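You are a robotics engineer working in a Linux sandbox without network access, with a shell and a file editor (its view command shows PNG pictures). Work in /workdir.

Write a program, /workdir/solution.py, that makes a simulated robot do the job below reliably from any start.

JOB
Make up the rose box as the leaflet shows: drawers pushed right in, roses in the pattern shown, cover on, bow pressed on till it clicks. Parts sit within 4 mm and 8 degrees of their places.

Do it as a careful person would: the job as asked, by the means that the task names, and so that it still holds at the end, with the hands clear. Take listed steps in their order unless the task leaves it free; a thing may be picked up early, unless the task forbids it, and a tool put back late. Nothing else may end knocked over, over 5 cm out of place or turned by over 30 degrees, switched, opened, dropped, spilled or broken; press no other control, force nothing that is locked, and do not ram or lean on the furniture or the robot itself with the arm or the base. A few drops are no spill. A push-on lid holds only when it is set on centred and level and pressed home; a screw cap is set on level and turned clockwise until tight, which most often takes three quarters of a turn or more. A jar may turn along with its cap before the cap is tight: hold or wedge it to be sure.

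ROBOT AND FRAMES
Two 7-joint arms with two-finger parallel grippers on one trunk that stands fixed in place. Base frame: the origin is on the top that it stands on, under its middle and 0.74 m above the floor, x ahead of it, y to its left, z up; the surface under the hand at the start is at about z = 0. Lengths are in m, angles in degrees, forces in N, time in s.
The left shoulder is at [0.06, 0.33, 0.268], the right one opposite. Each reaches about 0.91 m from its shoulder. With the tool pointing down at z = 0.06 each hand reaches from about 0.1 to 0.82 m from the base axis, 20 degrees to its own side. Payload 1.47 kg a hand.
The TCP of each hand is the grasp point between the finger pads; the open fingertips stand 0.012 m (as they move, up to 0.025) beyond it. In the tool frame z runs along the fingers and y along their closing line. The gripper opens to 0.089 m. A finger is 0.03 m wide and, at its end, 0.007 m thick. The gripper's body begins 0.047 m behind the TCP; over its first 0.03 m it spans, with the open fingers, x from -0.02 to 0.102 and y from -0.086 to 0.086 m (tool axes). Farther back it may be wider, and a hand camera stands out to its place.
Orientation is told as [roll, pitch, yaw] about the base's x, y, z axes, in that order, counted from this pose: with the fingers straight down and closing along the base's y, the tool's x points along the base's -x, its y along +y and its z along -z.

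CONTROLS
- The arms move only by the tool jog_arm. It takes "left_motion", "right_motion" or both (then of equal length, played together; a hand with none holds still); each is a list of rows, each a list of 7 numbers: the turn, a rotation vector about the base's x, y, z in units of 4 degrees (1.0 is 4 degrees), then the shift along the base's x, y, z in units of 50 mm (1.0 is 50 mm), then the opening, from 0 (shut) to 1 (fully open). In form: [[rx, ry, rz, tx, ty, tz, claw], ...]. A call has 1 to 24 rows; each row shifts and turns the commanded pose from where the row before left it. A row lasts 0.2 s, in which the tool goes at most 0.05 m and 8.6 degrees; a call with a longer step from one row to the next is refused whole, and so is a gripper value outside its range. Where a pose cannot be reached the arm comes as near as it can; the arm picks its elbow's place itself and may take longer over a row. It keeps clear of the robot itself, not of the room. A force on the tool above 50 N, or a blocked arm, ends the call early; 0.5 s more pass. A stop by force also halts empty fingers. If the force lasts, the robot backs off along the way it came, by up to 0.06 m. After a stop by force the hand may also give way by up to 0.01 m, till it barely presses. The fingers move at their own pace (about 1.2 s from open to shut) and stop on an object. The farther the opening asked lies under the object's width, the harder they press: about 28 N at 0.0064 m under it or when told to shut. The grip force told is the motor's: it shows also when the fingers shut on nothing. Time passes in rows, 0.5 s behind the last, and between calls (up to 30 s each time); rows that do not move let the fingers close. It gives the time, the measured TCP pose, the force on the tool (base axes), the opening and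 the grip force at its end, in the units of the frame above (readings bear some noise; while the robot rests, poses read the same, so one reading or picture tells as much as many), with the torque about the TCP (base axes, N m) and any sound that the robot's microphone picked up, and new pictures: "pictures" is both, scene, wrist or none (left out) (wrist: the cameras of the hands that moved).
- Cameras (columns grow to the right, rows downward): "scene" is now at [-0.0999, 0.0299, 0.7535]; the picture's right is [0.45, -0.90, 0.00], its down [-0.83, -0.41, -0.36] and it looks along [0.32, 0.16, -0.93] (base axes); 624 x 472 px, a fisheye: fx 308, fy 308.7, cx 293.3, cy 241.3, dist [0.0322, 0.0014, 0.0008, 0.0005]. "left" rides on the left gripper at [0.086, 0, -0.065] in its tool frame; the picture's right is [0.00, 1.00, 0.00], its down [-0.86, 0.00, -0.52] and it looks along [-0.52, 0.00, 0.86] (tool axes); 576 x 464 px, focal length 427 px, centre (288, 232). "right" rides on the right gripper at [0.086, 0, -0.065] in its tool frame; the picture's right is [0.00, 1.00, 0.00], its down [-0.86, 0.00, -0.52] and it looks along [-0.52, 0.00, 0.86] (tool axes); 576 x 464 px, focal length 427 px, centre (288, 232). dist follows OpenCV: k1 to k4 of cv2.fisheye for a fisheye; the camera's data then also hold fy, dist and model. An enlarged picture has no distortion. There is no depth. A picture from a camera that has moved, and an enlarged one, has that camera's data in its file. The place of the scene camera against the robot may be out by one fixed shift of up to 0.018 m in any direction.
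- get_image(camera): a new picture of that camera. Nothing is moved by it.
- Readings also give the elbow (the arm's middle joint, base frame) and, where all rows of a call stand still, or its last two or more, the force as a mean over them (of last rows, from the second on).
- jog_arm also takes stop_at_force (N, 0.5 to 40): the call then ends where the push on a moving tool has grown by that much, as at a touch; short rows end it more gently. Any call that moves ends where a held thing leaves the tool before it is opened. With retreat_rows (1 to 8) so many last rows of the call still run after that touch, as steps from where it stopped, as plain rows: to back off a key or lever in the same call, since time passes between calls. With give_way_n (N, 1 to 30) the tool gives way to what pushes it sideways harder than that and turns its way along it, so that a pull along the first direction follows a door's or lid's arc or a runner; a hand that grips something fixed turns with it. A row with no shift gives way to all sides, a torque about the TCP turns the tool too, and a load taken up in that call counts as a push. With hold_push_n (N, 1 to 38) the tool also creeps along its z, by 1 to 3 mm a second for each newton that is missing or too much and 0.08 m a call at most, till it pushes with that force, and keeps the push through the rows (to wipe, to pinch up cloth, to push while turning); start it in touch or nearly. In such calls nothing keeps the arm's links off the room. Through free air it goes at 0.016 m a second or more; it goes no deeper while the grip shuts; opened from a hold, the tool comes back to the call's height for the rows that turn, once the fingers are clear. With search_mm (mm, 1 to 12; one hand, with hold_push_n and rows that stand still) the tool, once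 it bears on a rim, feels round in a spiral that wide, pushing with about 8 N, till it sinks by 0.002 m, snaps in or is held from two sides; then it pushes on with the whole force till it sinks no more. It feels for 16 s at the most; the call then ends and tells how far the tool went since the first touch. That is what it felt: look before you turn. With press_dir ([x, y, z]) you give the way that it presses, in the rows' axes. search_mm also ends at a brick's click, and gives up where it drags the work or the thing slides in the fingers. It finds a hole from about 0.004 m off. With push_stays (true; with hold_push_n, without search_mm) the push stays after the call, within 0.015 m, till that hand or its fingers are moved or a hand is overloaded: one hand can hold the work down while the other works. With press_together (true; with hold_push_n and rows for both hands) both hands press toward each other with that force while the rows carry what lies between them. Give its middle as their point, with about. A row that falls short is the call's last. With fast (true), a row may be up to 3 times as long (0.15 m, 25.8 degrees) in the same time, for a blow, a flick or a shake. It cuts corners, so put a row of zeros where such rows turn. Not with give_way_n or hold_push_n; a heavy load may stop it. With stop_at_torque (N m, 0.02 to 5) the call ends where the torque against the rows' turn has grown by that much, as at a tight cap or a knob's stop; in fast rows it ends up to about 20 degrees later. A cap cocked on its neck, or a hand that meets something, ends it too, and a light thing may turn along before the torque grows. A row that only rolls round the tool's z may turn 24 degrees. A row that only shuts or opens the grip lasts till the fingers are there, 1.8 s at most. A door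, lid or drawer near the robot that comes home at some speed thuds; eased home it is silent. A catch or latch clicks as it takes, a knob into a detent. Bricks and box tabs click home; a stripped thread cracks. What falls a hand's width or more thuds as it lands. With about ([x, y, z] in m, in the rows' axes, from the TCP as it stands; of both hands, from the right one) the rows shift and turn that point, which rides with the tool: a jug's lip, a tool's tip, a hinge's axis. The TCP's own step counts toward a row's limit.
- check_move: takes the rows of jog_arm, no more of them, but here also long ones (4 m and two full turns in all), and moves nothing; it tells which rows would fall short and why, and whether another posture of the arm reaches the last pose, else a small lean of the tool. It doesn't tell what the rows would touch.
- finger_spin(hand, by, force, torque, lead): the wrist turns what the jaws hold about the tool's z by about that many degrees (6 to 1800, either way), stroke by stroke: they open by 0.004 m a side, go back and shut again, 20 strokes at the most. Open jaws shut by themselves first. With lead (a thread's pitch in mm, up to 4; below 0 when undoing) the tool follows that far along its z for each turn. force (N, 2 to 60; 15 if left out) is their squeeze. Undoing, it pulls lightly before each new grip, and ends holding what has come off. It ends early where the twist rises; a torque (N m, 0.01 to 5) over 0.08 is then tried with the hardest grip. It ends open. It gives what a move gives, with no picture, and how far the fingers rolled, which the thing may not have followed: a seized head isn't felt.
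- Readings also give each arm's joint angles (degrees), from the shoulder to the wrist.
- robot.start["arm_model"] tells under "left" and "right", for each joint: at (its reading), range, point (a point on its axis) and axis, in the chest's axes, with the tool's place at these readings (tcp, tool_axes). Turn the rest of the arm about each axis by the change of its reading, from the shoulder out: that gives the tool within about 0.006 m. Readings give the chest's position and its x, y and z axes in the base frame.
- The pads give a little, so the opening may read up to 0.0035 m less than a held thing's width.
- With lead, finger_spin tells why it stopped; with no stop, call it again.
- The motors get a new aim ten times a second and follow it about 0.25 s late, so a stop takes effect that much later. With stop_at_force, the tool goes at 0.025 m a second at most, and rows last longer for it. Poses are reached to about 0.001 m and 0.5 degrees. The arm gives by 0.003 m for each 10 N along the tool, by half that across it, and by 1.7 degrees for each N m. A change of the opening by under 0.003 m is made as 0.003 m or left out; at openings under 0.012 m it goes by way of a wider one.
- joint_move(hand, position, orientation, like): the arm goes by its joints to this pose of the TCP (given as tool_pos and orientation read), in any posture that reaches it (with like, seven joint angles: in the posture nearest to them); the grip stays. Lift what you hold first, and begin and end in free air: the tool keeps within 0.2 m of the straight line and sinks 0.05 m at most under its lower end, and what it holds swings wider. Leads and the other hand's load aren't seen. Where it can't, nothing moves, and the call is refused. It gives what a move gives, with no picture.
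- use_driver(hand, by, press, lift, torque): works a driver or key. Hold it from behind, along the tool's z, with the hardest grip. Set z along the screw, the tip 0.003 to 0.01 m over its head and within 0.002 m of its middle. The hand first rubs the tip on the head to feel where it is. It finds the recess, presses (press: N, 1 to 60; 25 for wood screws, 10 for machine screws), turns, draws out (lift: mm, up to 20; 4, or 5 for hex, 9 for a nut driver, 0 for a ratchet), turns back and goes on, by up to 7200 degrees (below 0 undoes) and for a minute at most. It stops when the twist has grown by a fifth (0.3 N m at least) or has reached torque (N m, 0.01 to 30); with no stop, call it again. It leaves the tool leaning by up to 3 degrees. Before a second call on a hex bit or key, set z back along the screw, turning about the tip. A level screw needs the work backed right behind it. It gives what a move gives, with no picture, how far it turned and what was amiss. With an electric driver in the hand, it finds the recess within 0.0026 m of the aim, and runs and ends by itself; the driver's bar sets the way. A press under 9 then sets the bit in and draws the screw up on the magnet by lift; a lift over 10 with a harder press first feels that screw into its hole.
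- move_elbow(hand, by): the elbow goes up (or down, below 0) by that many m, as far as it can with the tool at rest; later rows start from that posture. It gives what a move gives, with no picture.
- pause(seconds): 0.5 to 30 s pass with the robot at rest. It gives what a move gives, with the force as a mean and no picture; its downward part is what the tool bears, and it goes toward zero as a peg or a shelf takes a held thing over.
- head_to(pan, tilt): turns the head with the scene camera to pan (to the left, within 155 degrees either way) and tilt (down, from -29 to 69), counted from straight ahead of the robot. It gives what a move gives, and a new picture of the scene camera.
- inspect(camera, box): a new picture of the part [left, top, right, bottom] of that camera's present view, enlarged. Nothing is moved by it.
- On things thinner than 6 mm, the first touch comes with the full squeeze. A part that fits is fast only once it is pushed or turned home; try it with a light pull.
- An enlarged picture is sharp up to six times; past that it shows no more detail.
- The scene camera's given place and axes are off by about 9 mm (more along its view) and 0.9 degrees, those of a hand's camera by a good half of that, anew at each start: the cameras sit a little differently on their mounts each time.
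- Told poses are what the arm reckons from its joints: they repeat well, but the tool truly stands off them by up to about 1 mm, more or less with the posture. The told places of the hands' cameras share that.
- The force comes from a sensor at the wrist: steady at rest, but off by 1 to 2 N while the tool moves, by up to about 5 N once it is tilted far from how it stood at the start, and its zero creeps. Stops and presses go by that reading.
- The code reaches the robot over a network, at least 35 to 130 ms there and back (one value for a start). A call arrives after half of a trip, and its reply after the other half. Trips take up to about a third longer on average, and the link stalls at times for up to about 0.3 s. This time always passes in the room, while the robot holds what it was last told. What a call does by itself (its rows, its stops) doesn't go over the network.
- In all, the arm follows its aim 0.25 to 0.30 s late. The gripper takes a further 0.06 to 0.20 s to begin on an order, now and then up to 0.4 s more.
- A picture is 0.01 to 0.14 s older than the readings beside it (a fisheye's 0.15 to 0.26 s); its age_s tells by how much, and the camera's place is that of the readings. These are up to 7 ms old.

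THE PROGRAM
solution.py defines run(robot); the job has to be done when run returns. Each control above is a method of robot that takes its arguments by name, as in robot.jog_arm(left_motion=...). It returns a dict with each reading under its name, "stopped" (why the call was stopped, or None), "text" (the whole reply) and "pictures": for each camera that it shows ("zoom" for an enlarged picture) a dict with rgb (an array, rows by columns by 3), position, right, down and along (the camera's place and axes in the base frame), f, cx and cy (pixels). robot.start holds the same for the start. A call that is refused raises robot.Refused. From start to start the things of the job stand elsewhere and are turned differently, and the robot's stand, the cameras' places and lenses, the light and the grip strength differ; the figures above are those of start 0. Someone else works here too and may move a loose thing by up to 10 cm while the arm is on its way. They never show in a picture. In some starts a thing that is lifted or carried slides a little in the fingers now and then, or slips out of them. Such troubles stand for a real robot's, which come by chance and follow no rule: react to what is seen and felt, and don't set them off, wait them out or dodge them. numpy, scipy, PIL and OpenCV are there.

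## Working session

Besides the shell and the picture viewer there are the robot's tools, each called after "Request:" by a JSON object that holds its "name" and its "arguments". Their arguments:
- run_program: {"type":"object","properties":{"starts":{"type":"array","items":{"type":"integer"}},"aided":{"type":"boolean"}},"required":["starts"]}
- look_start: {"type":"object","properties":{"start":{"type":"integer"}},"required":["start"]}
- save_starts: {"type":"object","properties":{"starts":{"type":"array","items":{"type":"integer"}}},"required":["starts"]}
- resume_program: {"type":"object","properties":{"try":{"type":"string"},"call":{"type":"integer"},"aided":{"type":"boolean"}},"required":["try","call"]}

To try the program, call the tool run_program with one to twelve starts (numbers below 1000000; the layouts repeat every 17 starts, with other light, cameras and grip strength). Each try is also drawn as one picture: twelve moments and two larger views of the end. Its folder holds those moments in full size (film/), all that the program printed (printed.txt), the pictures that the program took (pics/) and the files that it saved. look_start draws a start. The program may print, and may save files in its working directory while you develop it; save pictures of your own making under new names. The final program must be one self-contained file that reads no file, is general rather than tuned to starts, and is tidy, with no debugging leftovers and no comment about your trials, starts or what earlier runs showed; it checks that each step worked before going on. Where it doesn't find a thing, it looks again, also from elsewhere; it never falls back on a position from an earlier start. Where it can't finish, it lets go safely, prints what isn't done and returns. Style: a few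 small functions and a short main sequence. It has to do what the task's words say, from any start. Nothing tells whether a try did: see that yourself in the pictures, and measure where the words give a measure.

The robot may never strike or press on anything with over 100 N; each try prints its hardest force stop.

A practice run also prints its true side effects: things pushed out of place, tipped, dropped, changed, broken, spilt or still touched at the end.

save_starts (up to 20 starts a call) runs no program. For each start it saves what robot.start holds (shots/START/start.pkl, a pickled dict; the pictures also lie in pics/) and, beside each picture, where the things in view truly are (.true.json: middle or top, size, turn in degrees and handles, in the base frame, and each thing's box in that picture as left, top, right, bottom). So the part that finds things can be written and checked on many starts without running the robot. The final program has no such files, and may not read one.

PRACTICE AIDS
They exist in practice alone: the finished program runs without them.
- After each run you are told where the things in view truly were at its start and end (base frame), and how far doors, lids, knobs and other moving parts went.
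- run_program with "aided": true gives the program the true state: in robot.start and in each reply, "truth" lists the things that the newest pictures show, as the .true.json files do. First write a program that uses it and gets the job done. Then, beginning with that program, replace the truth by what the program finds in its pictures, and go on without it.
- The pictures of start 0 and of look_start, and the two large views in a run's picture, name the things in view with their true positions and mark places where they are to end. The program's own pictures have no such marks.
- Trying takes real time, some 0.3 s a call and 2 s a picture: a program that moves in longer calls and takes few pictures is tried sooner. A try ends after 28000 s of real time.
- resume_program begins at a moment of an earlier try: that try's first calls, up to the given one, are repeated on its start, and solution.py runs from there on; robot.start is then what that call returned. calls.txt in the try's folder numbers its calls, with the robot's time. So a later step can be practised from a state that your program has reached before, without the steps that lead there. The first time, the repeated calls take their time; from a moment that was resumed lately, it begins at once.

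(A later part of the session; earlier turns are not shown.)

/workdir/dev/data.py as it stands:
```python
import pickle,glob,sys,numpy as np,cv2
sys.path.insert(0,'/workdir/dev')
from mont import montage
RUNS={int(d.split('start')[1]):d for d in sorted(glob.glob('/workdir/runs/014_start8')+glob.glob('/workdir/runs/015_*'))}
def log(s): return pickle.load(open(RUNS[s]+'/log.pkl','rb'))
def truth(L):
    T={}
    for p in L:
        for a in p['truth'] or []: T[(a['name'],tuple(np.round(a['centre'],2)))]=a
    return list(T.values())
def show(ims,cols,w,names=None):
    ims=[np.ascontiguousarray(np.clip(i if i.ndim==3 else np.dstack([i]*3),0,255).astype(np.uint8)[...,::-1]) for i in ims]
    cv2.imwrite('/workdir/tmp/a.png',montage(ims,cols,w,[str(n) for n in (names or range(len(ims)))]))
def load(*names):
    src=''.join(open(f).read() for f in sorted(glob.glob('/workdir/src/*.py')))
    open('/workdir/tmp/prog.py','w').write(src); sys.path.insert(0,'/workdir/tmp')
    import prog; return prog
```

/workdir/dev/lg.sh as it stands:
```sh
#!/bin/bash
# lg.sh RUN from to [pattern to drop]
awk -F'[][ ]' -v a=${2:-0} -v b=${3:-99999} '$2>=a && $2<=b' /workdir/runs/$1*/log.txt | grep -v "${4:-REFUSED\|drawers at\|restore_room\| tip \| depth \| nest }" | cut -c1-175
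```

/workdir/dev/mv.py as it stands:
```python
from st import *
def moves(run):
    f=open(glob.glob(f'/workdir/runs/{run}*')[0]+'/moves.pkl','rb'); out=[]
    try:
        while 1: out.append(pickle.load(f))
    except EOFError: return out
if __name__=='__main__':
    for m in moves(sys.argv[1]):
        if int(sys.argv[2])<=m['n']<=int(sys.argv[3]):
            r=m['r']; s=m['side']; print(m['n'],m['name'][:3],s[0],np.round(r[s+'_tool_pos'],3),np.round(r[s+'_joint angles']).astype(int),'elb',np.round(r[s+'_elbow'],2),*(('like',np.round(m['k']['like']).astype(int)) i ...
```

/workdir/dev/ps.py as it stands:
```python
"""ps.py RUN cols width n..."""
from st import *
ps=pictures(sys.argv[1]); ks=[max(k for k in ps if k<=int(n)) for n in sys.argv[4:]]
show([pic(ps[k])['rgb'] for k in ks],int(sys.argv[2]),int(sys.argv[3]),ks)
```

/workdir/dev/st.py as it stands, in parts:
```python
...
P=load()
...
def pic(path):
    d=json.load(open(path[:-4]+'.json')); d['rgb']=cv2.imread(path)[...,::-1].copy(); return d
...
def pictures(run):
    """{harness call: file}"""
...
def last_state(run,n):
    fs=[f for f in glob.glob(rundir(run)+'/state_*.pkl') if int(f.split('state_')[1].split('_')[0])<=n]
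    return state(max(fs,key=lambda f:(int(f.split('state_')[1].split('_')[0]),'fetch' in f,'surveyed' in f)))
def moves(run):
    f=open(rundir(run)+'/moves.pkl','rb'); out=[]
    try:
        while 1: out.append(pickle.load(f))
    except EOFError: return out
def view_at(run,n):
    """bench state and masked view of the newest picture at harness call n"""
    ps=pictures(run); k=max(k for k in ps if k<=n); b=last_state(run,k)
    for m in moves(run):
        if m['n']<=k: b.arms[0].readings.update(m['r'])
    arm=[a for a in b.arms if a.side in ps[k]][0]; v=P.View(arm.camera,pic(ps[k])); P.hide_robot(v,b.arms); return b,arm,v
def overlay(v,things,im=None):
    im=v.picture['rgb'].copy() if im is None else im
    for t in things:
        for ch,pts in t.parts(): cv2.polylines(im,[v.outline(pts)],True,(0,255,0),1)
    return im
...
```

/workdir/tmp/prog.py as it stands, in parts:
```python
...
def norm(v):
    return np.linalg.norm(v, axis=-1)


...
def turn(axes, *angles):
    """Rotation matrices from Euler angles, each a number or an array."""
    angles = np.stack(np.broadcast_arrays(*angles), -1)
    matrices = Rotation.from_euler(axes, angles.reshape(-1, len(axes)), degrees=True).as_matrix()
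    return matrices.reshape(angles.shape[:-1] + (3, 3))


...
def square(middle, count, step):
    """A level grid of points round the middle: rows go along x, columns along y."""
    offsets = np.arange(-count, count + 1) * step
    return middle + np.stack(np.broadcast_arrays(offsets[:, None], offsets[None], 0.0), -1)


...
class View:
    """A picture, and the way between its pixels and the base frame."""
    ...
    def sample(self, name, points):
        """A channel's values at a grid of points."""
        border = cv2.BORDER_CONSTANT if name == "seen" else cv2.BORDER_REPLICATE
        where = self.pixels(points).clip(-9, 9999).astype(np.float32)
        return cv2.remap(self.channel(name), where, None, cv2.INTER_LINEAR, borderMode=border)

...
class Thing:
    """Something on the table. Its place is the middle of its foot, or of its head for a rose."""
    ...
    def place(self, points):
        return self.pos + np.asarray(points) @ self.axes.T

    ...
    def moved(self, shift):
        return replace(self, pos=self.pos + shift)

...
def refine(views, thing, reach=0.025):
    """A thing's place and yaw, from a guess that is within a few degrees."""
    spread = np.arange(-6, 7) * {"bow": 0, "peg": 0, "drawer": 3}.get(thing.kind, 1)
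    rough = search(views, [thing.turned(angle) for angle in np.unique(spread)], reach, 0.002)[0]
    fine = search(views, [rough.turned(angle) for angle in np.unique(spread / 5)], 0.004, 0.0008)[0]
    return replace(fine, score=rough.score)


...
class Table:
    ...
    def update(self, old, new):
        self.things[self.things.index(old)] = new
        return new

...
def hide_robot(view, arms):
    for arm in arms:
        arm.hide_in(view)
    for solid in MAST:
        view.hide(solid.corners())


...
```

```bash
cd /workdir/dev && for r in 25 58; do echo "== $r"; grep -B3 "TROUBLE" ../runs/040_start$r/log.txt | grep -v "drawers at\|^--\|== " | cut -c1-185; done
```

```text
== 25
[80 170s] plan drawer(0.420,0.106,0.000 y174 s0.73)<1.9,1.3 -1.0> left 13 2.6 180
[89 183s] hover drawer(0.418,0.105,0.000 y173 s0.71)<-0.6,0.5 -1.6> [-0.0015 -0.0003  0.    ] 0.47
[96 195s] check_box 0.0809 0.04
[96 195s] TROUBLE the box is not where it was | check_box:1701 < fit_drawer:1733 < fit:2094 < fetch:2117
[167 336s] plan drawer(0.499,0.075,0.000 y179 s0.63)<1.2,-0.2 -0.6> left 13 1.9 180
[176 353s] hover drawer(0.498,0.075,0.000 y179 s0.70)<-0.0,-0.3 -1.2> [-0.0018 -0.0001  0.    ] 0.44
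[183 366s] check_box 0.154 0.04
[183 366s] TROUBLE the box is not where it was | check_box:1701 < fit_drawer:1733 < fit:2094 < fetch:2117
[200 393s] room 0.6 [0. 0. 0.] [] right 1
[204 407s] check_box 0.1542 0.03
[204 407s] TROUBLE the box is not where it was | check_box:1701 < fit_drawer:1733 < fit:2094 < <genexpr>:2135
[220 430s] room 0.6 [0. 0. 0.] [] right 1
[224 444s] check_box 0.1529 0.03
[224 444s] TROUBLE the box is not where it was | check_box:1701 < fit_drawer:1733 < fit:2094 < <genexpr>:2135
[241 468s] room 0.6 [0. 0. 0.] [] right 1
[245 482s] check_box 0.1056 0.03
[245 482s] TROUBLE the box is not where it was | check_box:1701 < fit_drawer:1733 < fit:2094 < <genexpr>:2135
[581 1076s] nest (-0.003, 0.003, 0) [-0.0003 -0.      0.0004]
[582 1077s] nest (-0.003, -0.005, 0) [-0.0005 -0.0004  0.0075]
[585 1081s] cover top 0.1215
[588 1084s] TROUBLE the cover does not go down | put_cover:1878 < fit:2094 < fetch:2117
== 58
[282 454s] set aside white(0.431,-0.207,0.019 y-30 t80 s0.52)<55.6,-545.1 t1> right [0.37 0.15 0.02] 7.3 120
[286 475s] TROUBLE a white rose is not where it was | hover:1530 < take:1535 < set_aside:1615 < fetch:2111
[302 494s] plan purple(0.365,0.494,0.053 y0 s0.96)<0.5,-0.9 t0> left 11 0.9 180
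[306 502s] hover purple(0.365,0.495,0.053 y0 s0.97)<0.1,0.4 t0> [-0.0003  0.0004  0.    ] 0.92
[310 508s] TROUBLE the fingers met something above a purple rose | take:1544 < fetch:2117 < complete:2139
[398 637s] plan cover(0.170,0.070,0.000 y-45 s0.56)<0.7,-0.4 -0.6> left 14 2.0 180
[405 646s] hover cover(0.170,0.069,0.000 y-45 s0.50)<0.9,-0.5 -0.8> [ 0.0001 -0.0007  0.    ] 0.82
[412 656s] check_box 0.0346 0.42
[412 656s] TROUBLE the box is not where it was | check_box:1701 < put_cover:1856 < fit:2094 < fetch:2117
[427 680s] check_box 0.0341 0.35
[427 680s] TROUBLE the box is not where it was | check_box:1701 < put_cover:1856 < fit:2094 < <genexpr>:2135
[442 700s] check_box 0.032 0.42
[442 700s] TROUBLE the box is not where it was | check_box:1701 < put_cover:1856 < fit:2094 < <genexpr>:2135
[457 720s] check_box 0.034 0.33
[457 720s] TROUBLE the box is not where it was | check_box:1701 < put_cover:1856 < fit:2094 < <genexpr>:2135
```

```bash
cd /workdir/dev && for r in 59 41; do echo "== $r"; grep -B3 "TROUBLE" ../runs/040_start$r/log.txt | grep -v "drawers at\|^--\|== " | cut -c1-185; done; grep surveyed ../runs/040_start59/log.txt | cut -c1-120
```

```text
== 59
[355 609s] nudge purple(0.423,0.333,0.019 y84 t80 s0.75)<-0.8,0.0 t80> [0.008 0.08  0.   ] 4
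[359 620s] TROUBLE a purple rose had to be worked free | work_free:2055 < fetch:2123 < complete:2139
[410 720s] TROUBLE no purple rose is to be seen | fetch:2108 < complete:2139 < assemble:2152
[434 755s] nudge purple(0.422,0.332,0.019 y84 t80 s0.76)<-1.1,-0.2 t80> [0.008 0.08  0.   ] 4
[439 771s] TROUBLE a purple rose had to be worked free | work_free:2055 < fetch:2123 < complete:2139
[485 854s] TROUBLE no purple rose is to be seen | fetch:2108 < complete:2139 < assemble:2152
[507 888s] nudge purple(0.422,0.332,0.019 y84 t80 s0.73)<-1.1,-0.2 t80> [0.008 0.08  0.   ] 4
[512 909s] TROUBLE a purple rose had to be worked free | work_free:2055 < fetch:2123 < complete:2139
== 41
[291 481s] plan purple(0.366,0.496,0.053 y0 s0.98)<1.9,1.2 t0> left 11 0.7 180
[296 486s] hover purple(0.366,0.497,0.053 y0 s0.98)<2.1,2.2 t0> [0.0006 0.     0.    ] 0.92
[300 492s] TROUBLE the fingers met something above a purple rose | take:1544 < fetch:2117 < complete:2139
[56 99s] surveyed walls [0.71, 0.85, 2.0] missing {} real 77s
[410 720s] surveyed walls [0.71, 0.85, 2.0] missing {'purple': 1} real 791s
[434 755s] surveyed walls [0.71, 0.85, 2.0] missing {} real 819s
[485 854s] surveyed walls [0.71, 0.85, 2.0] missing {'purple': 1} real 905s
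[507 888s] surveyed walls [0.71, 0.85, 2.0] missing {} real 932s
[541 963s] surveyed walls [0.71, 0.85, 2.0] missing {} real 985s
```

```bash
cd /workdir/dev && cat > k32.py <<'E'
from st import *
ims=[];names=[]
for a in sys.argv[1:]:
    run,n=a.split(':'); b,arm,v=view_at(run,int(n))
    im=overlay(v,[b.table.box]); ims.append(im); names.append(a)
show(ims,3,400,names)
E
python3 k32.py 040_start25:96 040_start25:183 040_start25:204 040_start25:245 040_start58:412 040_start58:427; grep check_box ../runs/040_start25/log.txt ../runs/040_start58/log.txt | cut -c1-80; cat ../src/15_camera.py | sed -n 1,100p
```

```text
../runs/040_start25/log.txt:[96 195s] check_box 0.0809 0.04
../runs/040_start25/log.txt:[96 195s] TROUBLE the box is not where it was | chec
../runs/040_start25/log.txt:[144 288s] check_box 0.0025 0.31
../runs/040_start25/log.txt:[183 366s] check_box 0.154 0.04
../runs/040_start25/log.txt:[183 366s] TROUBLE the box is not where it was | che
../runs/040_start25/log.txt:[204 407s] check_box 0.1542 0.03
../runs/040_start25/log.txt:[204 407s] TROUBLE the box is not where it was | che
../runs/040_start25/log.txt:[224 444s] check_box 0.1529 0.03
../runs/040_start25/log.txt:[224 444s] TROUBLE the box is not where it was | che
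../runs/040_start25/log.txt:[245 482s] check_box 0.1056 0.03
../runs/040_start25/log.txt:[245 482s] TROUBLE the box is not where it was | che
../runs/040_start25/log.txt:[284 554s] check_box 0.0027 0.27
../runs/040_start25/log.txt:[554 1038s] check_box 0.0031 0.45
../runs/040_start25/log.txt:[603 1109s] check_box 0.0038 0.39
../runs/040_start58/log.txt:[82 146s] check_box 0.0022 0.28
../runs/040_start58/log.txt:[115 200s] check_box 0.0004 0.8
../runs/040_start58/log.txt:[412 656s] check_box 0.0346 0.42
../runs/040_start58/log.txt:[412 656s] TROUBLE the box is not where it was | che
../runs/040_start58/log.txt:[427 680s] check_box 0.0341 0.35
../runs/040_start58/log.txt:[427 680s] TROUBLE the box is not where it was | che
../runs/040_start58/log.txt:[442 700s] check_box 0.032 0.42
../runs/040_start58/log.txt:[442 700s] TROUBLE the box is not where it was | che
../runs/040_start58/log.txt:[457 720s] check_box 0.034 0.33
../runs/040_start58/log.txt:[457 720s] TROUBLE the box is not where it was | che
../runs/040_start58/log.txt:[472 741s] check_box 0.0051 0.44


# ---------------------------------------------------------------- pictures

def ramp(value, none, full):
    return ((value - none) / (full - none)).clip(0, 1)


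def texture(light):
    """How much fine detail there is round each pixel."""
    level = np.log(light + 0.04)
    detail = cv2.GaussianBlur(abs(level - cv2.GaussianBlur(level, (0, 0), 2)), (0, 0), 1.5)
    return cv2.erode(cv2.dilate(detail, np.ones((3, 3))), np.ones((9, 9)))


# How much a pixel looks like something, from its log red/green (a), log blue/green (b) and lightness.
CHANNELS = {
    "light": lambda a, b, light: light,
    "red": lambda a, b, light: ramp(a - abs(b), 0.35, 0.6),
    "purple": lambda a, b, light: ramp(b, 0.2, 0.4) * ramp(a, 0, 0.1) * ramp(light, 0.6, 0.45),
    "white": lambda a, b, light: (ramp(np.hypot(a, 0.7 * b), 0.26, 0.17) * (0.6 + 0.4 * ramp(light, 0.85, 0.6))
                                  * ramp(light, 0.05, 0.09) * ramp(texture(light), 0.006, 0.014)
                                  * ramp(-a - 0.5 * b, 0.15, 0.07)),
    "green": lambda a, b, light: ramp(-a - b, 0.45, 0.65) * ramp(-a, 0.1, 0.2),
    "foam": lambda a, b, light: ramp(-a - 0.5 * b, 0.05, 0.17) * ramp(light, 0.8, 0.6),
    "yellow": lambda a, b, light: ramp(-b - a, 0.17, 0.33) * ramp(-b, 0.28, 0.42) * ramp(a, -0.1, 0),
    "pink": lambda a, b, light: ramp(a, 0.12, 0.22) * ramp(b, 0, 0.08) * ramp(a - b, 0, 0.08) * ramp(light, 0.2, 0.3),
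    "lilac": lambda a, b, light: ramp(b - a, 0, 0.08) * ramp(b, 0.1, 0.2) * ramp(light, 0.2, 0.3) * ramp(a, 0, 0.05),
    "peg": lambda a, b, light: ramp(abs(a - 0.44), 0.2, 0.1) * ramp(abs(b - 0.15), 0.15, 0.08) * ramp(light, 0.3, 0.4),
    "copper": lambda a, b, light: ramp(a - b, 0, 0.4),
    "brown": lambda a, b, light: ramp(a - b, 0.3, 0.45) * ramp(-b, 0.12, 0.22),
    "wall": lambda a, b, light: ramp(a - b, 0.1, 0.22),
    "cream": lambda a, b, light: ramp(light, 0.35, 0.8),
    "dim": lambda a, b, light: ramp(light, 0.72, 0.45),
    "ink": lambda a, b, light: ramp(light, 0.8, 0.55),
    "other": lambda a, b, light: np.maximum(ramp(texture(light), 0.01, 0.03), ramp(light, 0.45, 0.35)),
}


def square(middle, count, step):
    """A level grid of points round the middle: rows go along x, columns along y."""
    offsets = np.arange(-count, count + 1) * step
    return middle + np.stack(np.broadcast_arrays(offsets[:, None], offsets[None], 0.0), -1)


class Camera:
    """A camera with what has been learnt of it: how it sits on its mount, and its colour cast."""

    def __init__(self):
        self.mount = np.zeros(7)  # turn (radians) and shift in its own axes, share of focal length
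        self.casts = []

    def white(self, rgb):
        """The table's colour in a picture: the bright part of it, with the cast of the first pictures."""
        pixels = rgb[::6, ::6].reshape(-1, 3)
        low, high = np.percentile(pixels[:, 1], [72, 94])
        bright = np.median(pixels[(pixels[:, 1] >= low) & (pixels[:, 1] <= high)], axis=0)
        self.casts.append(bright)
        usual = np.median(self.casts[:9], axis=0)
        return usual * max(bright[1] / usual[1], 0.85)


class View:
    """A picture, and the way between its pixels and the base frame."""

    def __init__(self, camera, picture):
        self.camera, self.picture = camera, picture
        rgb = cv2.GaussianBlur(np.asarray(picture["rgb"], np.float32), (0, 0), 0.8)
        rgb /= camera.white(rgb)
        red, green, blue = np.log(rgb + 0.04).transpose(2, 0, 1)
        self.colour = red - green, blue - green, rgb.mean(2)
        self.channels = {"seen": (np.asarray(picture["rgb"]).max(2) > 0).astype(np.float32)}
        self.channels["seen"] = cv2.morphologyEx(self.channels["seen"], cv2.MORPH_CLOSE, np.ones((9, 9)))
        self.centre = np.array([picture["cx"], picture["cy"]])
        self.told_axes = np.array([picture["right"], picture["down"], picture["along"]], float).T

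    eye = property(lambda self: self.picture["position"] + self.told_axes @ self.camera.mount[3:6])
    axes = property(lambda self: self.told_axes @ Rotation.from_rotvec(self.camera.mount[:3]).as_matrix())
    focal = property(lambda self: self.picture["f"] * (1 + self.camera.mount[6]))

    def pixels(self, points):
        local = (points - self.eye) @ self.axes
        return self.centre + self.focal * local[..., :2] / local[..., 2:].clip(1e-3)

    def rays(self, pixels):
        flat = (np.asarray(pixels, float) - self.centre) / self.focal
        return unit(np.concatenate([flat, np.ones_like(flat[..., :1])], -1) @ self.axes.T)

    def onto(self, points, z):
        """Where the points appear on a level plane."""
        return self.eye + (points - self.eye) * (z - self.eye[2]) / (points - self.eye)[..., 2:]

    def channel(self, name):
        if name not in self.channels:
            self.channels[name] = CHANNELS[name](*self.colour).astype(np.float32)
        return self.channels[name]

    def sample(self, name, points):
        """A channel's values at a grid of points."""
        border = cv2.BORDER_CONSTANT if name == "seen" else cv2.BORDER_REPLICATE
```

View /workdir/tmp/a.png

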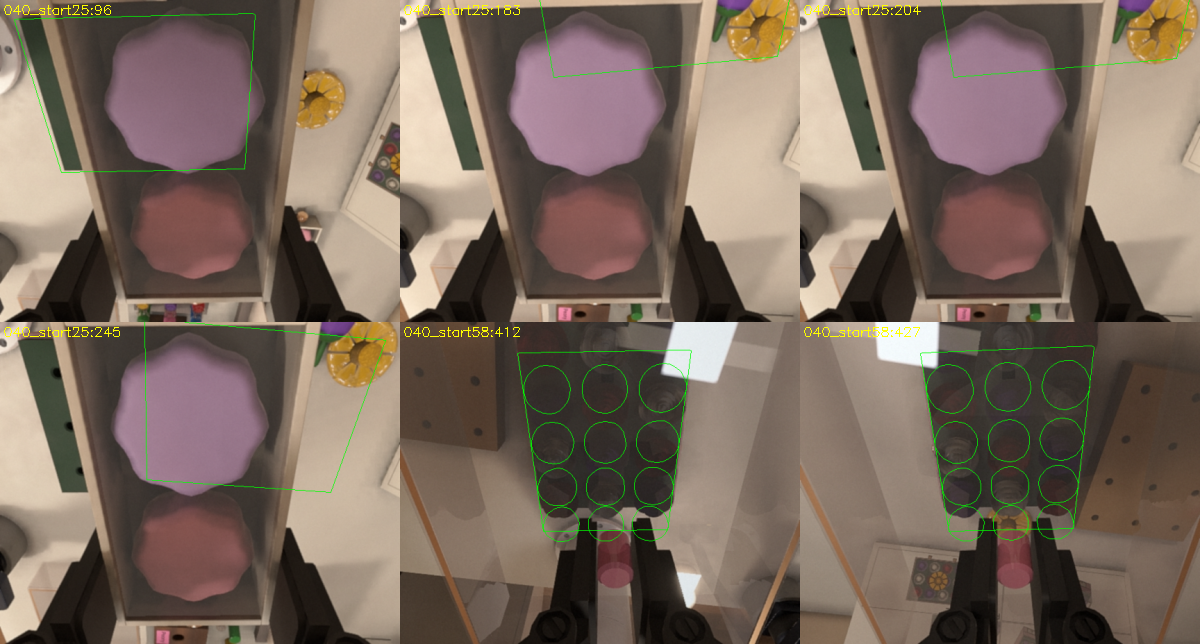

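```bash
cd /workdir/dev && sed -n 100,143p ../src/15_camera.py; sed -n 133,235p ../src/16_things.py
```

```text
        border = cv2.BORDER_CONSTANT if name == "seen" else cv2.BORDER_REPLICATE
        where = self.pixels(points).clip(-9, 9999).astype(np.float32)
        return cv2.remap(self.channel(name), where, None, cv2.INTER_LINEAR, borderMode=border)

    def outline(self, points):
        return cv2.convexHull(self.pixels(points).clip(-9999, 9999).astype(np.int32))

    def shows(self, point, radius):
        """Whether the picture holds all of a level disc."""
        return self.sample("seen", square(point, 4, radius / 4)).mean() > 0.9

    def hide(self, balls):
        """Marks what lies behind the hull of some balls as not seen."""
        balls = balls[(balls[:, :3] - self.eye) @ self.axes[:, 2] > balls[:, 3]]
        if len(balls):
            rim = turn("Z", np.arange(0, 360, 30))[:, :, 0] @ self.axes.T
            points = balls[:, None, :3] + (1.15 * balls[:, None, 3:] + 0.002) * rim
            cv2.fillConvexPoly(self.channels["seen"], self.outline(points.reshape(-1, 3)), 0)

    def without(self, things, margin):
        """The same view with some things and the arms' columns marked as not seen."""
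        view = copy(self)
        view.channels = {**self.channels, "seen": self.channels["seen"].copy()}
        for thing in things:
            view.hide(np.concatenate([solid.corners() for solid in thing.solids()]) + [0, 0, 0, margin])
        for column in COLUMNS:
            view.hide(column.corners())
        return view


def flatten(pictures, step=0.0015):
    """Joins pictures that were taken from one place into one that looks straight down on the table."""
    grid = square(np.array([0.38, 0.22, 0]), int(0.82 / step), step)
    grid = grid[abs(grid[:, 0, 0] - 0.4) < 0.47]
    rgb, nearest = np.zeros(grid.shape, np.uint8), np.ones(grid.shape[:2])
    for picture in pictures:
        view = View(Camera(), picture)
        pixels = view.pixels(grid).astype(np.float32)
        off = abs(2 * pixels / picture["rgb"].shape[1::-1] - 1).max(-1) + 0.01
        rgb[off < nearest] = cv2.remap(picture["rgb"], pixels, None, cv2.INTER_LINEAR)[off < nearest]
        nearest = np.minimum(nearest, off)
    row, column = (view.eye - grid[0, 0])[:2] / step
    return dict(rgb=rgb, position=view.eye, right=(0, 1, 0), down=(1, 0, 0), along=(0, 0, -1),
                f=view.eye[2] / step, cx=column, cy=row)
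# ---------------------------------------------------------------- finding things in pictures

def edges(image):
    """Positive just inside the bright parts of an image, negative just outside."""
    return -cv2.Laplacian(cv2.GaussianBlur(image, (0, 0), 1.5), cv2.CV_32F)


def draw(view, thing, z, count, step):
    """How a thing would look on a level grid round it, for each of its channels."""
    images = {channel: np.zeros((2 * (2 * count + 1),) * 2, np.uint8) for channel in thing.channels()}
    toward = view.eye - thing.pos
    for channel, points in sorted(thing.parts(), key=lambda part: (part[0] is None, part[1].mean(0) @ toward)):
        cells = 2 * ((view.onto(points, z) - thing.pos)[:, 1::-1] / step + count) + 0.5
        hull = cv2.convexHull(np.round(16 * cells).astype(np.int32))
        for name, image in images.items():
            cv2.fillConvexPoly(image, hull, 255 * (name == channel), cv2.LINE_8, 4)
    return {name: cv2.resize(image / np.float32(255), None, fx=0.5, fy=0.5, interpolation=cv2.INTER_AREA)
            for name, image in images.items()}


def search(views, guesses, reach, step, count=1):
    """Slides the guesses for a thing over the views by up to reach, and gives the best matches.

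    The guesses share their x and y. A match scores 1 if all its outline is there.
    """
    first = guesses[0]
    points = np.concatenate([points for guess in guesses for _, points in guess.parts()])
    z, span = points[:, 2].mean(), int(reach / step) + 1
    size = int(max(abs(view.onto(points, z) - first.pos)[:, :2].max() for view in views) / step) + 6
    grid = square(at_height(first.pos, z), span + size, step)
    seen = [cv2.erode(view.sample("seen", grid), np.ones((5, 5))) for view in views]
    maps = [{name: edges(view.sample(name, grid)) * mask for name in first.channels()}
            for view, mask in zip(views, seen)]
    scores, weights = np.zeros((len(guesses), 2 * span + 1, 2 * span + 1), np.float32), np.zeros(len(guesses))
    for (i, guess), (view, shown) in product(enumerate(guesses), zip(views, maps)):
        for name, image in draw(view, guess, z, size, step).items():
            scores[i] += cv2.matchTemplate(shown[name], image, cv2.TM_CCORR)
            weights[i] += (edges(image) * image).sum()
    shifts = square(np.zeros(3), span, step)
    odds = np.array([0.85 if 100 < guess.tilt < 170 or guess.tilt > 10 and guess.pos[2] > 0.04 else 1
                     for guess in guesses])  # a rose seldom rests on its rim, or lies on top of something
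    scores *= (odds / np.sqrt(weights * weights.mean()))[:, None, None].astype(np.float32)
    best, matches = scores.max(0), []
    for _ in range(count):
        row, column = np.array(np.unravel_index(best[1:-1, 1:-1].argmax(), (2 * span - 1,) * 2)) + 1
        i = scores[:, row, column].argmax()
        between = [np.clip((high - low) / max(2 * (2 * middle - low - high), 1e-6), -0.5, 0.5) for low, middle, high in
                   (scores[i, row - 1:row + 2, column], scores[i, row, column - 1:column + 2])]
        matches.append(replace(guesses[i].moved(shifts[row, column] + step * np.r_[between, 0]),
                               score=float(scores[i, row, column] * np.sqrt(weights.mean() / weights[i]))))
        best[norm(shifts - shifts[row, column]) < 0.03] = -1
    return matches


def find(view, thing, reach, yaws, count=1):
    """The best matches for a thing, at any of the yaws and anywhere within reach."""
    return search([view], [thing.turned(yaw) for yaw in yaws], reach, 0.003, count)


def refine(views, thing, reach=0.025):
    """A thing's place and yaw, from a guess that is within a few degrees."""
    spread = np.arange(-6, 7) * {"bow": 0, "peg": 0, "drawer": 3}.get(thing.kind, 1)
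    rough = search(views, [thing.turned(angle) for angle in np.unique(spread)], reach, 0.002)[0]
    fine = search(views, [rough.turned(angle) for angle in np.unique(spread / 5)], 0.004, 0.0008)[0]
    return replace(fine, score=rough.score)


def rose_poses(colour, place, floor, step=20):
    """A rose that stands at a place, with its stem in the floor if that is raised, and tipped ones."""
    tipped = [(tilt, way) for tilt in (80, 135) for way in range(0, 360, step)] + [(180, 0)]
    return [Thing(colour, at_height(place, max(floor - STEM, 0) + HEAD_TO_TIP))] + [
        Thing(colour, at_height(place, floor + 0.019), turn("ZY", way, tilt)) for tilt, way in tipped]


def refine_rose(views, rose, floor):
    """A rose's colour, place and tilt, from a guess at its place; floor(place) is the height under it."""
    rose = search(views, rose_poses(rose.kind, rose.pos, floor(rose.pos)), 0.028, 0.002)[0]
    red, purple, green = (np.mean([view.sample(name, square(rose.pos, 8, 0.002)) for view in views])
                          for name in ("red", "purple", "green"))
    colour = "white" if max(red, purple) < 0.15 * (1 - green) else "red" if red > purple else "purple"
    rough = search(views, rose_poses(colour, rose.pos, floor(rose.pos)), 0.015, 0.002)[0]
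    nods = [0] if rough.tilt < 1 else [0, 11] if rough.tilt < 100 else range(-24, 25, 12)
    turns = [0] if rough.tilt < 1 else np.arange(-3, 4) * (4 if rough.tilt < 170 else 26)
    guesses = [replace(rough, axes=turn("Z", angle) @ rough.axes @ turn("Y", nod))
               for angle, nod in product(turns, nods)]
    return replace(search(views, guesses, 0.005, 0.0013)[0], score=rough.score)


def find_holes(view, box):
    """The holes of the foam that show empty, as {number: place}."""
    found = {}
    for number, hole in enumerate(box.place(HOLES)):
        grid = square(hole - 0.0015 * UP, 44, 0.0005)
        light = view.sample("light", grid)
        foam = view.sample("foam", grid) * view.sample("seen", grid) > 0.5
        if foam.mean() < 0.25:
            continue
        labels, count = ndimage.label(light < 0.55 * np.median(light[foam]))
        for blob in (labels == label for label in range(1, count + 1)):
            if not 130 < blob.sum() < 480:
                continue
            middle = grid[blob].mean(0)
            away = norm(grid - middle)
```

```bash
cd /workdir/dev && cat build.py | head -120; grep -h check_box ../runs/03[5-9]*/log.txt | awk '$3=="check_box" && ($4>0.006 || $5<0.2)' | head -20
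```

```text
"""build.py [--final] [--resume pkl] [--only code] [--trace a,b]"""
import argparse,glob
p=argparse.ArgumentParser(); p.add_argument('--final',action='store_true'); p.add_argument('--resume',default=''); p.add_argument('--only',default=''); p.add_argument('--trace',default=''); p.add_argument('--abort',action='store_true')
a=p.parse_args()
src=''.join(open(f).read() for f in sorted(glob.glob('/workdir/src/*.py')))
if a.final: src=''.join(l for l in src.splitlines(True) if not l.lstrip().startswith('_say(')); assert '_say' not in src and '_err' not in src
if not a.final:
    import os
    if a.only.endswith('.py'): a.only=open(a.only).read()
    src+=f"\n_RESUME={(os.path.abspath(a.resume) if a.resume else '')!r}; _ONLY={a.only!r}; _ABORT={a.abort}; _TRACE={[t for t in a.trace.split(',') if t]!r}\n"+open('/workdir/dev/harness.py').read()
open('/workdir/solution.py','w').write(src); compile(src,'solution.py','exec'); print(len(src.split('\n')),'lines')
[356 555s] check_box 0.0074 0.52
[187 327s] check_box 0.0023 0.05
[448 718s] check_box 0.0283 0.38
[404 685s] check_box 0.0082 0.51
[671 1001s] check_box 0.0064 0.58
[355 530s] check_box 0.0062 0.61
[145 274s] check_box 0.0031 0.17
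```

```bash
cd /workdir/dev && cat > k33.py <<'E'
from st import *
import os
np.set_printoptions(suppress=True,linewidth=160,precision=2)
cases=[]
for d in sorted(glob.glob('/workdir/runs/03[5-9]*')+glob.glob('/workdir/runs/040*')):
    run=d.split('/')[-1]; log=open(d+'/log.txt').read().split('\n')
    for i,l in enumerate(log):
        m=re.match(r'\[(\d+) \d+s\] check_box (\S+) (\S+)',l)
        if m and ('cover in hand' in log[i+1] or 'put_cover' in log[i+1]):
            n=int(m.group(1))
            try:
                ps=pictures(run); k=max(k for k in ps if k<=n)
                b=last_state(run,k-1)
                for mv in moves(run):
                    if mv['n']<=k: b.arms[0].readings.update(mv['r'])
                arm=[a for a in b.arms if a.side in ps[k]][0]; v=P.View(arm.camera,pic(ps[k])); P.hide_robot(v,b.arms)
                cases.append((run,n,float(m.group(2)),float(m.group(3)),v,b.table.box))
            except Exception as e: print(run,n,e)
pickle.dump(cases,open('/workdir/tmp/cov.pkl','wb')); print(len(cases))
for run,n,off,sc,v,box in cases:
    light=v.colour[2]; g=P.square(box.place([0,0,P.FOAM_Z]),10,0.006)
    print(run,n,off,sc,np.percentile(light,[30,50,70,85]),np.median(v.sample('light',g)).round(2))
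E
timeout 560 python3 k33.py | tail -48
```

```text
44
035_start12 380 0.0049 0.62 [0.46 0.87 0.96 1.02] 0.39
035_start6 479 0.0018 0.52 [0.42 0.81 0.97 1.01] 0.36
035_start7 505 0.0052 0.4 [0.44 0.61 0.91 1.05] 0.37
035_start8 493 0.0038 0.38 [0.46 0.59 0.86 1.04] 0.38
036_start0 434 0.0016 0.58 [0.44 0.7  0.85 0.93] 0.4
036_start14 435 0.0037 0.51 [0.52 0.75 0.92 1.03] 0.47
036_start3 356 0.0074 0.52 [0.53 0.83 0.92 1.02] 0.47
036_start7 446 0.0018 0.38 [0.45 0.69 0.96 1.02] 0.36
036_start9 423 0.0012 0.58 [0.42 0.83 0.95 1.01] 0.38
037_start21 527 0.0032 0.63 [0.42 0.84 0.93 1.02] 0.37
037_start26 389 0.0042 0.7 [0.43 0.86 0.95 1.03] 0.37
037_start27 448 0.0283 0.38 [0.45 0.64 0.88 1.02] 0.39
037_start27 464 0.002 0.45 [0.54 0.77 0.92 1.03] 0.45
037_start33 404 0.0082 0.51 [0.51 0.82 0.95 1.01] 0.44
038_start17 518 0.0043 0.56 [0.5  0.77 0.95 1.02] 0.43
038_start18 404 0.0012 0.48 [0.43 0.66 0.9  1.03] 0.4
038_start19 560 0.0057 0.6 [0.42 0.85 0.95 1.01] 0.35
038_start19 614 0.0059 0.47 [0.5  0.82 0.94 1.02] 0.43
038_start19 671 0.0064 0.58 [0.42 0.85 0.95 1.01] 0.34
038_start20 618 0.0051 0.62 [0.42 0.87 0.97 1.02] 0.37
038_start22 475 0.0051 0.67 [0.4  0.81 0.92 1.02] 0.36
038_start23 518 0.0035 0.52 [0.43 0.83 0.96 1.01] 0.36
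038_start24 392 0.0014 0.34 [0.44 0.72 0.94 1.01] 0.36
038_start25 753 0.0018 0.53 [0.43 0.66 0.89 1.01] 0.38
038_start28 383 0.0047 0.66 [0.42 0.82 0.92 1.01] 0.36
038_start29 396 0.0014 0.47 [0.47 0.72 0.88 1.01] 0.43
038_start30 369 0.0053 0.58 [0.51 0.83 0.93 1.02] 0.43
038_start31 449 0.0042 0.64 [0.44 0.81 0.95 1.02] 0.35
039_start19 355 0.0062 0.61 [0.41 0.86 0.95 1.02] 0.35
039_start32 480 0.0048 0.51 [0.51 0.79 0.89 1.02] 0.44
039_start34 447 0.0022 0.48 [0.56 0.8  0.94 1.02] 0.42
039_start41 708 0.0043 0.39 [0.42 0.62 0.89 1.03] 0.36
039_start42 547 0.0014 0.59 [0.41 0.79 0.95 1.01] 0.38
040_start25 554 0.0031 0.45 [0.4  0.66 0.88 1.03] 0.36
040_start25 603 0.0038 0.39 [0.53 0.77 0.93 1.02] 0.43
040_start39 420 0.0009 0.47 [0.5  0.74 0.85 1.  ] 0.44
040_start41 403 0.003 0.37 [0.43 0.68 0.94 1.02] 0.36
040_start58 412 0.0346 0.42 [0.42 0.62 0.86 1.02] 0.36
040_start58 427 0.0341 0.35 [0.46 0.66 0.91 1.03] 0.41
040_start58 442 0.032 0.42 [0.43 0.61 0.86 1.02] 0.37
040_start58 457 0.034 0.33 [0.46 0.65 0.9  1.03] 0.41
040_start58 472 0.0051 0.44 [0.43 0.59 0.84 1.03] 0.37
040_start59 577 0.0006 0.64 [0.44 0.76 0.94 1.02] 0.38
040_start76 396 0.0001 0.58 [0.45 0.74 0.93 1.02] 0.37
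```

```bash
cd /workdir/dev && cat > k34.py <<'E'
from st import *
np.set_printoptions(suppress=True,linewidth=160,precision=2)
cases=pickle.load(open('/workdir/tmp/cov.pkl','rb')); rng=np.random.default_rng(0)
same=[];mv={d:[] for d in (0.015,0.03,0.05,0.08)}
for run,n,off,sc,v,box in cases:
    model=P.Thing('veiled box',box.pos,box.axes)
    far=P.refine([v],model,0.12); near=P.refine([v],model,0.006)
    o=P.norm(far.place(P.HOLES)-box.place(P.HOLES)).mean()
    same.append(far.score-near.score)
    if o>0.009: print(run,n,round(o,3),round(far.score,2),round(near.score,2))
    for d in mv:
        for k in range(2):
            m=model.moved(P.turn('Z',rng.uniform(0,360))@[d,0,0]); mv[d].append(far.score-P.refine([v],m,0.006).score)
print('same',np.sort(same)[-8:])
for d in mv: print(d,np.percentile(mv[d],[0,5,10,25,50]))
E
timeout 560 python3 k34.py
```

```text
037_start27 448 0.027 0.38 0.34
040_start58 412 0.035 0.41 0.38
040_start58 427 0.034 0.35 0.3
040_start58 442 0.032 0.42 0.4
040_start58 457 0.034 0.33 0.3
same [0.   0.   0.01 0.02 0.03 0.04 0.04 0.05]
0.015 [0.01 0.04 0.06 0.09 0.16]
0.03 [0.01 0.13 0.16 0.24 0.32]
0.05 [0.04 0.19 0.22 0.31 0.43]
0.08 [0.2  0.27 0.3  0.36 0.46]
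```

```bash
cd /workdir/dev && grep -h "cover top" ../runs/03[5-9]*/log.txt ../runs/040*/log.txt | awk '{print $5}' | sort | tr '\n' ' '; echo; ./lg.sh 040_start25 554 615 "REFUSED\|drawers at\|restore_room\|nest (0.003" | cut -c1-150; python3 mv.py 040_start25 560 566;  python3 mv.py 040_start41 295 301; python3 mv.py 040_start58 305 311
```

```text
0.1197 0.1198 0.1198 0.1199 0.12 0.12 0.12 0.1201 0.1201 0.1201 0.1201 0.1202 0.1202 0.1203 0.1203 0.1203 0.1203 0.1203 0.1204 0.1204 0.1204 0.1204 0.1204 0.1204 0.1205 0.1205 0.1205 0.1206 0.1207 0.1207 0.1207 0.1207 0.1207 0.121 0.1213 0.1215 0.1217 0.1218 0.1235 0.1275 0.1282 0.1283 0.1285 0.1285 0.1286 0.1307 0.1314 0.1326 0.1361 
[554 1038s] check_box 0.0031 0.45
[554 1038s] cover in hand cover(0.313,0.381,0.198 y8 s0.03)<0.3,-0.3 1.3> cover(0.313,0.381,0.198 y5 s0.28)<0.3,0.3 -2.2> true [ 5.5 -0.2 45.8] t0 dya
[558 1046s] nest (-0.004, 0.002, 1) [-0.      0.0003  0.0002]
[559 1047s] nest (-0.003, 0.003, 0) [-0.0007  0.0001 -0.0002]
[560 1048s] nest (-0.003, -0.005, 0) [ 0.0003 -0.0004  0.0053]
[563 1052s] cover top 0.1217
[569 1059s] nest (-0.004, 0.002, 1) [-0.0004 -0.0003 -0.0005]
[570 1061s] nest (-0.003, 0.003, 0) [-0.0003 -0.0002 -0.0001]
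[571 1062s] nest (-0.003, -0.005, 0) [ 0.0003 -0.0003  0.007 ]
[574 1066s] cover top 0.1218
[580 1075s] nest (-0.004, 0.002, 1) [ 0.0008 -0.0002 -0.0002]
[581 1076s] nest (-0.003, 0.003, 0) [-0.0003 -0.      0.0004]
[582 1077s] nest (-0.003, -0.005, 0) [-0.0005 -0.0004  0.0075]
[585 1081s] cover top 0.1215
[588 1084s] TROUBLE the cover does not go down | put_cover:1878 < fit:2094 < fetch:2117
[600 1103s] surveyed walls [0.71, 0.86, 2.0] missing {} real 1293s
[603 1109s] check_box 0.0038 0.39
[603 1109s] cover in hand cover(0.259,0.271,0.194 y-168 s0.09)<-2.7,-2.1 1.4> cover(0.260,0.271,0.197 y-173 s0.28)<-2.1,-2.3 -4.1> true [ 4.7  0.1 54.
[607 1117s] nest (-0.004, 0.002, 1) [ 0.     -0.0006  0.0002]
[608 1118s] nest (-0.003, 0.003, 0) [ 0.0001 -0.0018  0.0047]
[610 1121s] nest (-0.003, -0.005, 0) [-0.0007 -0.0028  0.0126]
[612 1124s] cover top 0.1213
[613 1126s] == fetch [15] real 1340 cpu 295
[613 1126s] plan bow(0.469,0.305,0.000 y0 s0.83)<1.3,-0.0> left 15 1.8 180
560 jog l [0.288 0.326 0.149] [-11 -39   1 163  14  65  49] elb [-0.08  0.3   0.53] [-0.6  0.8 -1.7] 0.0137 STOP
561 jog l [0.288 0.326 0.149] [-11 -39   1 163  14  65  49] elb [-0.08  0.3   0.53] [-0.3  0.1  0.2] 0.0403 
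562 jog l [0.287 0.326 0.148] [-11 -39   1 163  14  64  49] elb [-0.08  0.3   0.53] [-1.2  0.   1.9] 0.04 STOP
563 jog l [0.288 0.326 0.148] [-11 -39   2 163  14  64  49] elb [-0.08  0.3   0.53] [-1.2  0.3  2. ] 0.0403 STOP
564 jog l [0.287 0.326 0.151] [-11 -40   1 163  14  65  49] elb [-0.08  0.3   0.53] [-0.3  0.   0.1] 0.0403 
565 jog l [0.287 0.326 0.151] [-11 -40   1 163  14  65  49] elb [-0.08  0.3   0.53] [-0.3  0.1 -0.1] 0.0137 
566 jog l [0.288 0.326 0.167] [-11 -41   1 161  13  68  49] elb [-0.09  0.3   0.52] [-0.5  0.1 -2.6] 0.0137 
295 jog l [0.367 0.498 0.113] [ -26  -12   -3  151    0   42 -119] elb [0.05 0.33 0.57] [ 0.3  0.5 -0.3] 0.0884 
297 jog l [0.366 0.498 0.113] [ -26  -12   -3  151    0   41 -119] elb [0.05 0.33 0.57] [ 0.4  0.3 -0.2] 0.0504 
298 jog l [0.366 0.497 0.08 ] [ -26   -7   -3  153    0   34 -119] elb [0.07 0.34 0.57] [ 0.2  0.5 -0.3] 0.0504 STOP
299 jog l [0.366 0.497 0.079] [ -26   -7   -3  153    0   34 -119] elb [0.07 0.34 0.57] [ 0.3  0.5 -0.1] 0.0504 STOP
300 jog l [0.367 0.497 0.079] [ -26   -7   -3  153    0   34 -119] elb [0.07 0.34 0.56] [-0.2  0.2  0.8] 0.0504 STOP
301 jog l [0.367 0.496 0.2  ] [ -25  -22   -4  143   -1   59 -118] elb [0.   0.31 0.56] [ 0.2  0.3 -0.2] 0.0504 
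305 jog l [0.365 0.496 0.114] [ -25  -12   -4  151   -1   42 -117] elb [0.05 0.33 0.56] [-0.5  0.6 -0.2] 0.0888 
307 jog l [0.365 0.496 0.114] [ -25  -13   -4  151   -2   42 -117] elb [0.05 0.33 0.56] [-0.5  0.7 -0.4] 0.05 
308 jog l [0.366 0.496 0.08 ] [ -24   -7   -4  153   -1   35 -118] elb [0.07 0.34 0.56] [-0.2  0.8 -0.2] 0.05 STOP
309 jog l [0.366 0.496 0.079] [ -24   -7   -4  153   -1   34 -118] elb [0.07 0.34 0.56] [-1.5  0.5  2. ] 0.05 STOP
310 jog l [0.366 0.496 0.078] [ -24   -7   -4  153   -1   34 -118] elb [0.07 0.34 0.56] [-0.3  0.5 -0.8] 0.05 STOP
311 jog l [0.365 0.495 0.2  ] [ -24  -22   -4  143   -2   59 -117] elb [0.   0.31 0.56] [-0.2  0.6 -0.3] 0.05 
```

```bash
cd /workdir/dev && grep -B1 -A9 "cover top 0.1235" ../runs/*/log.txt | grep -v "drawers at" | cut -c1-150 | head -12; python3 ps.py 040_start41 2 500 294 296 && cp ../tmp/a.png ../tmp/b.png; ./lg.sh 040_start41 300 345; grep -c "met something above a [rwp]" ../runs/03[5-9]*/log.txt ../runs/040*/log.txt | grep -v ":0"
```

```text
../runs/038_start19/log.txt-[695 1033s] nest (-0.003, -0.005, 0) [ 0.0074 -0.0069  0.0195]
../runs/038_start19/log.txt:[697 1036s] cover top 0.1235
../runs/038_start19/log.txt-[701 1041s] nest (0.003, 0.014, 1) [ 0.0005 -0.0004 -0.0004]
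../runs/038_start19/log.txt-[702 1042s] nest (0.003, 0.002, 1) [-0.0001 -0.0005 -0.0002]
../runs/038_start19/log.txt-[703 1043s] nest (-0.004, 0.002, 1) [0.0009 0.0005 0.0009]
../runs/038_start19/log.txt-[704 1045s] nest (-0.003, 0.003, 0) [-0.0005  0.      0.0012]
../runs/038_start19/log.txt-[706 1047s] nest (-0.003, -0.005, 0) [-0.0006 -0.0005  0.0078]
../runs/038_start19/log.txt-[709 1051s] cover top 0.1204
../runs/038_start19/log.txt-[710 1052s] == fetch [15] real 1275 cpu 110
../runs/038_start19/log.txt-[710 1052s] plan bow(0.461,-0.051,0.000 y0 s0.78) right 15 0.8 180
[300 492s] TROUBLE the fingers met something above a purple rose | take:1544 < fetch:2117 < complete:2139
[316 516s] surveyed walls [0.71, 0.85, 2.0] missing {} real 446s
[316 516s] == fetch [8 9 10 11] real 451 cpu 49
[316 516s] plan purple(0.366,0.495,0.053 y0 s1.00)<1.8,0.5 t0> left 11 0.9 180
[320 524s] hover purple(0.367,0.496,0.053 y0 s0.98)<2.9,1.3 t0> [ 0.0008 -0.      0.    ] 0.91
[333 542s] planted 1.2 0.96 0.0
[333 542s] == fetch [8 9 10] real 471 cpu 50
[333 542s] plan purple(0.425,0.497,0.053 y0 s0.94)<2.0,2.1 t0> left 8 3.0 165
[338 548s] hover purple(0.426,0.496,0.053 y0 s0.99)<2.6,0.6 t0> [0.0008 0.0002 0.    ] 0.92
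../runs/035_start12/log.txt:1
../runs/035_start6/log.txt:1
../runs/035_start7/log.txt:1
../runs/037_start33/log.txt:1
../runs/038_start20/log.txt:1
../runs/038_start23/log.txt:1
../runs/038_start29/log.txt:1
../runs/039_start42/log.txt:1
../runs/040_start41/log.txt:1
../runs/040_start58/log.txt:1
```

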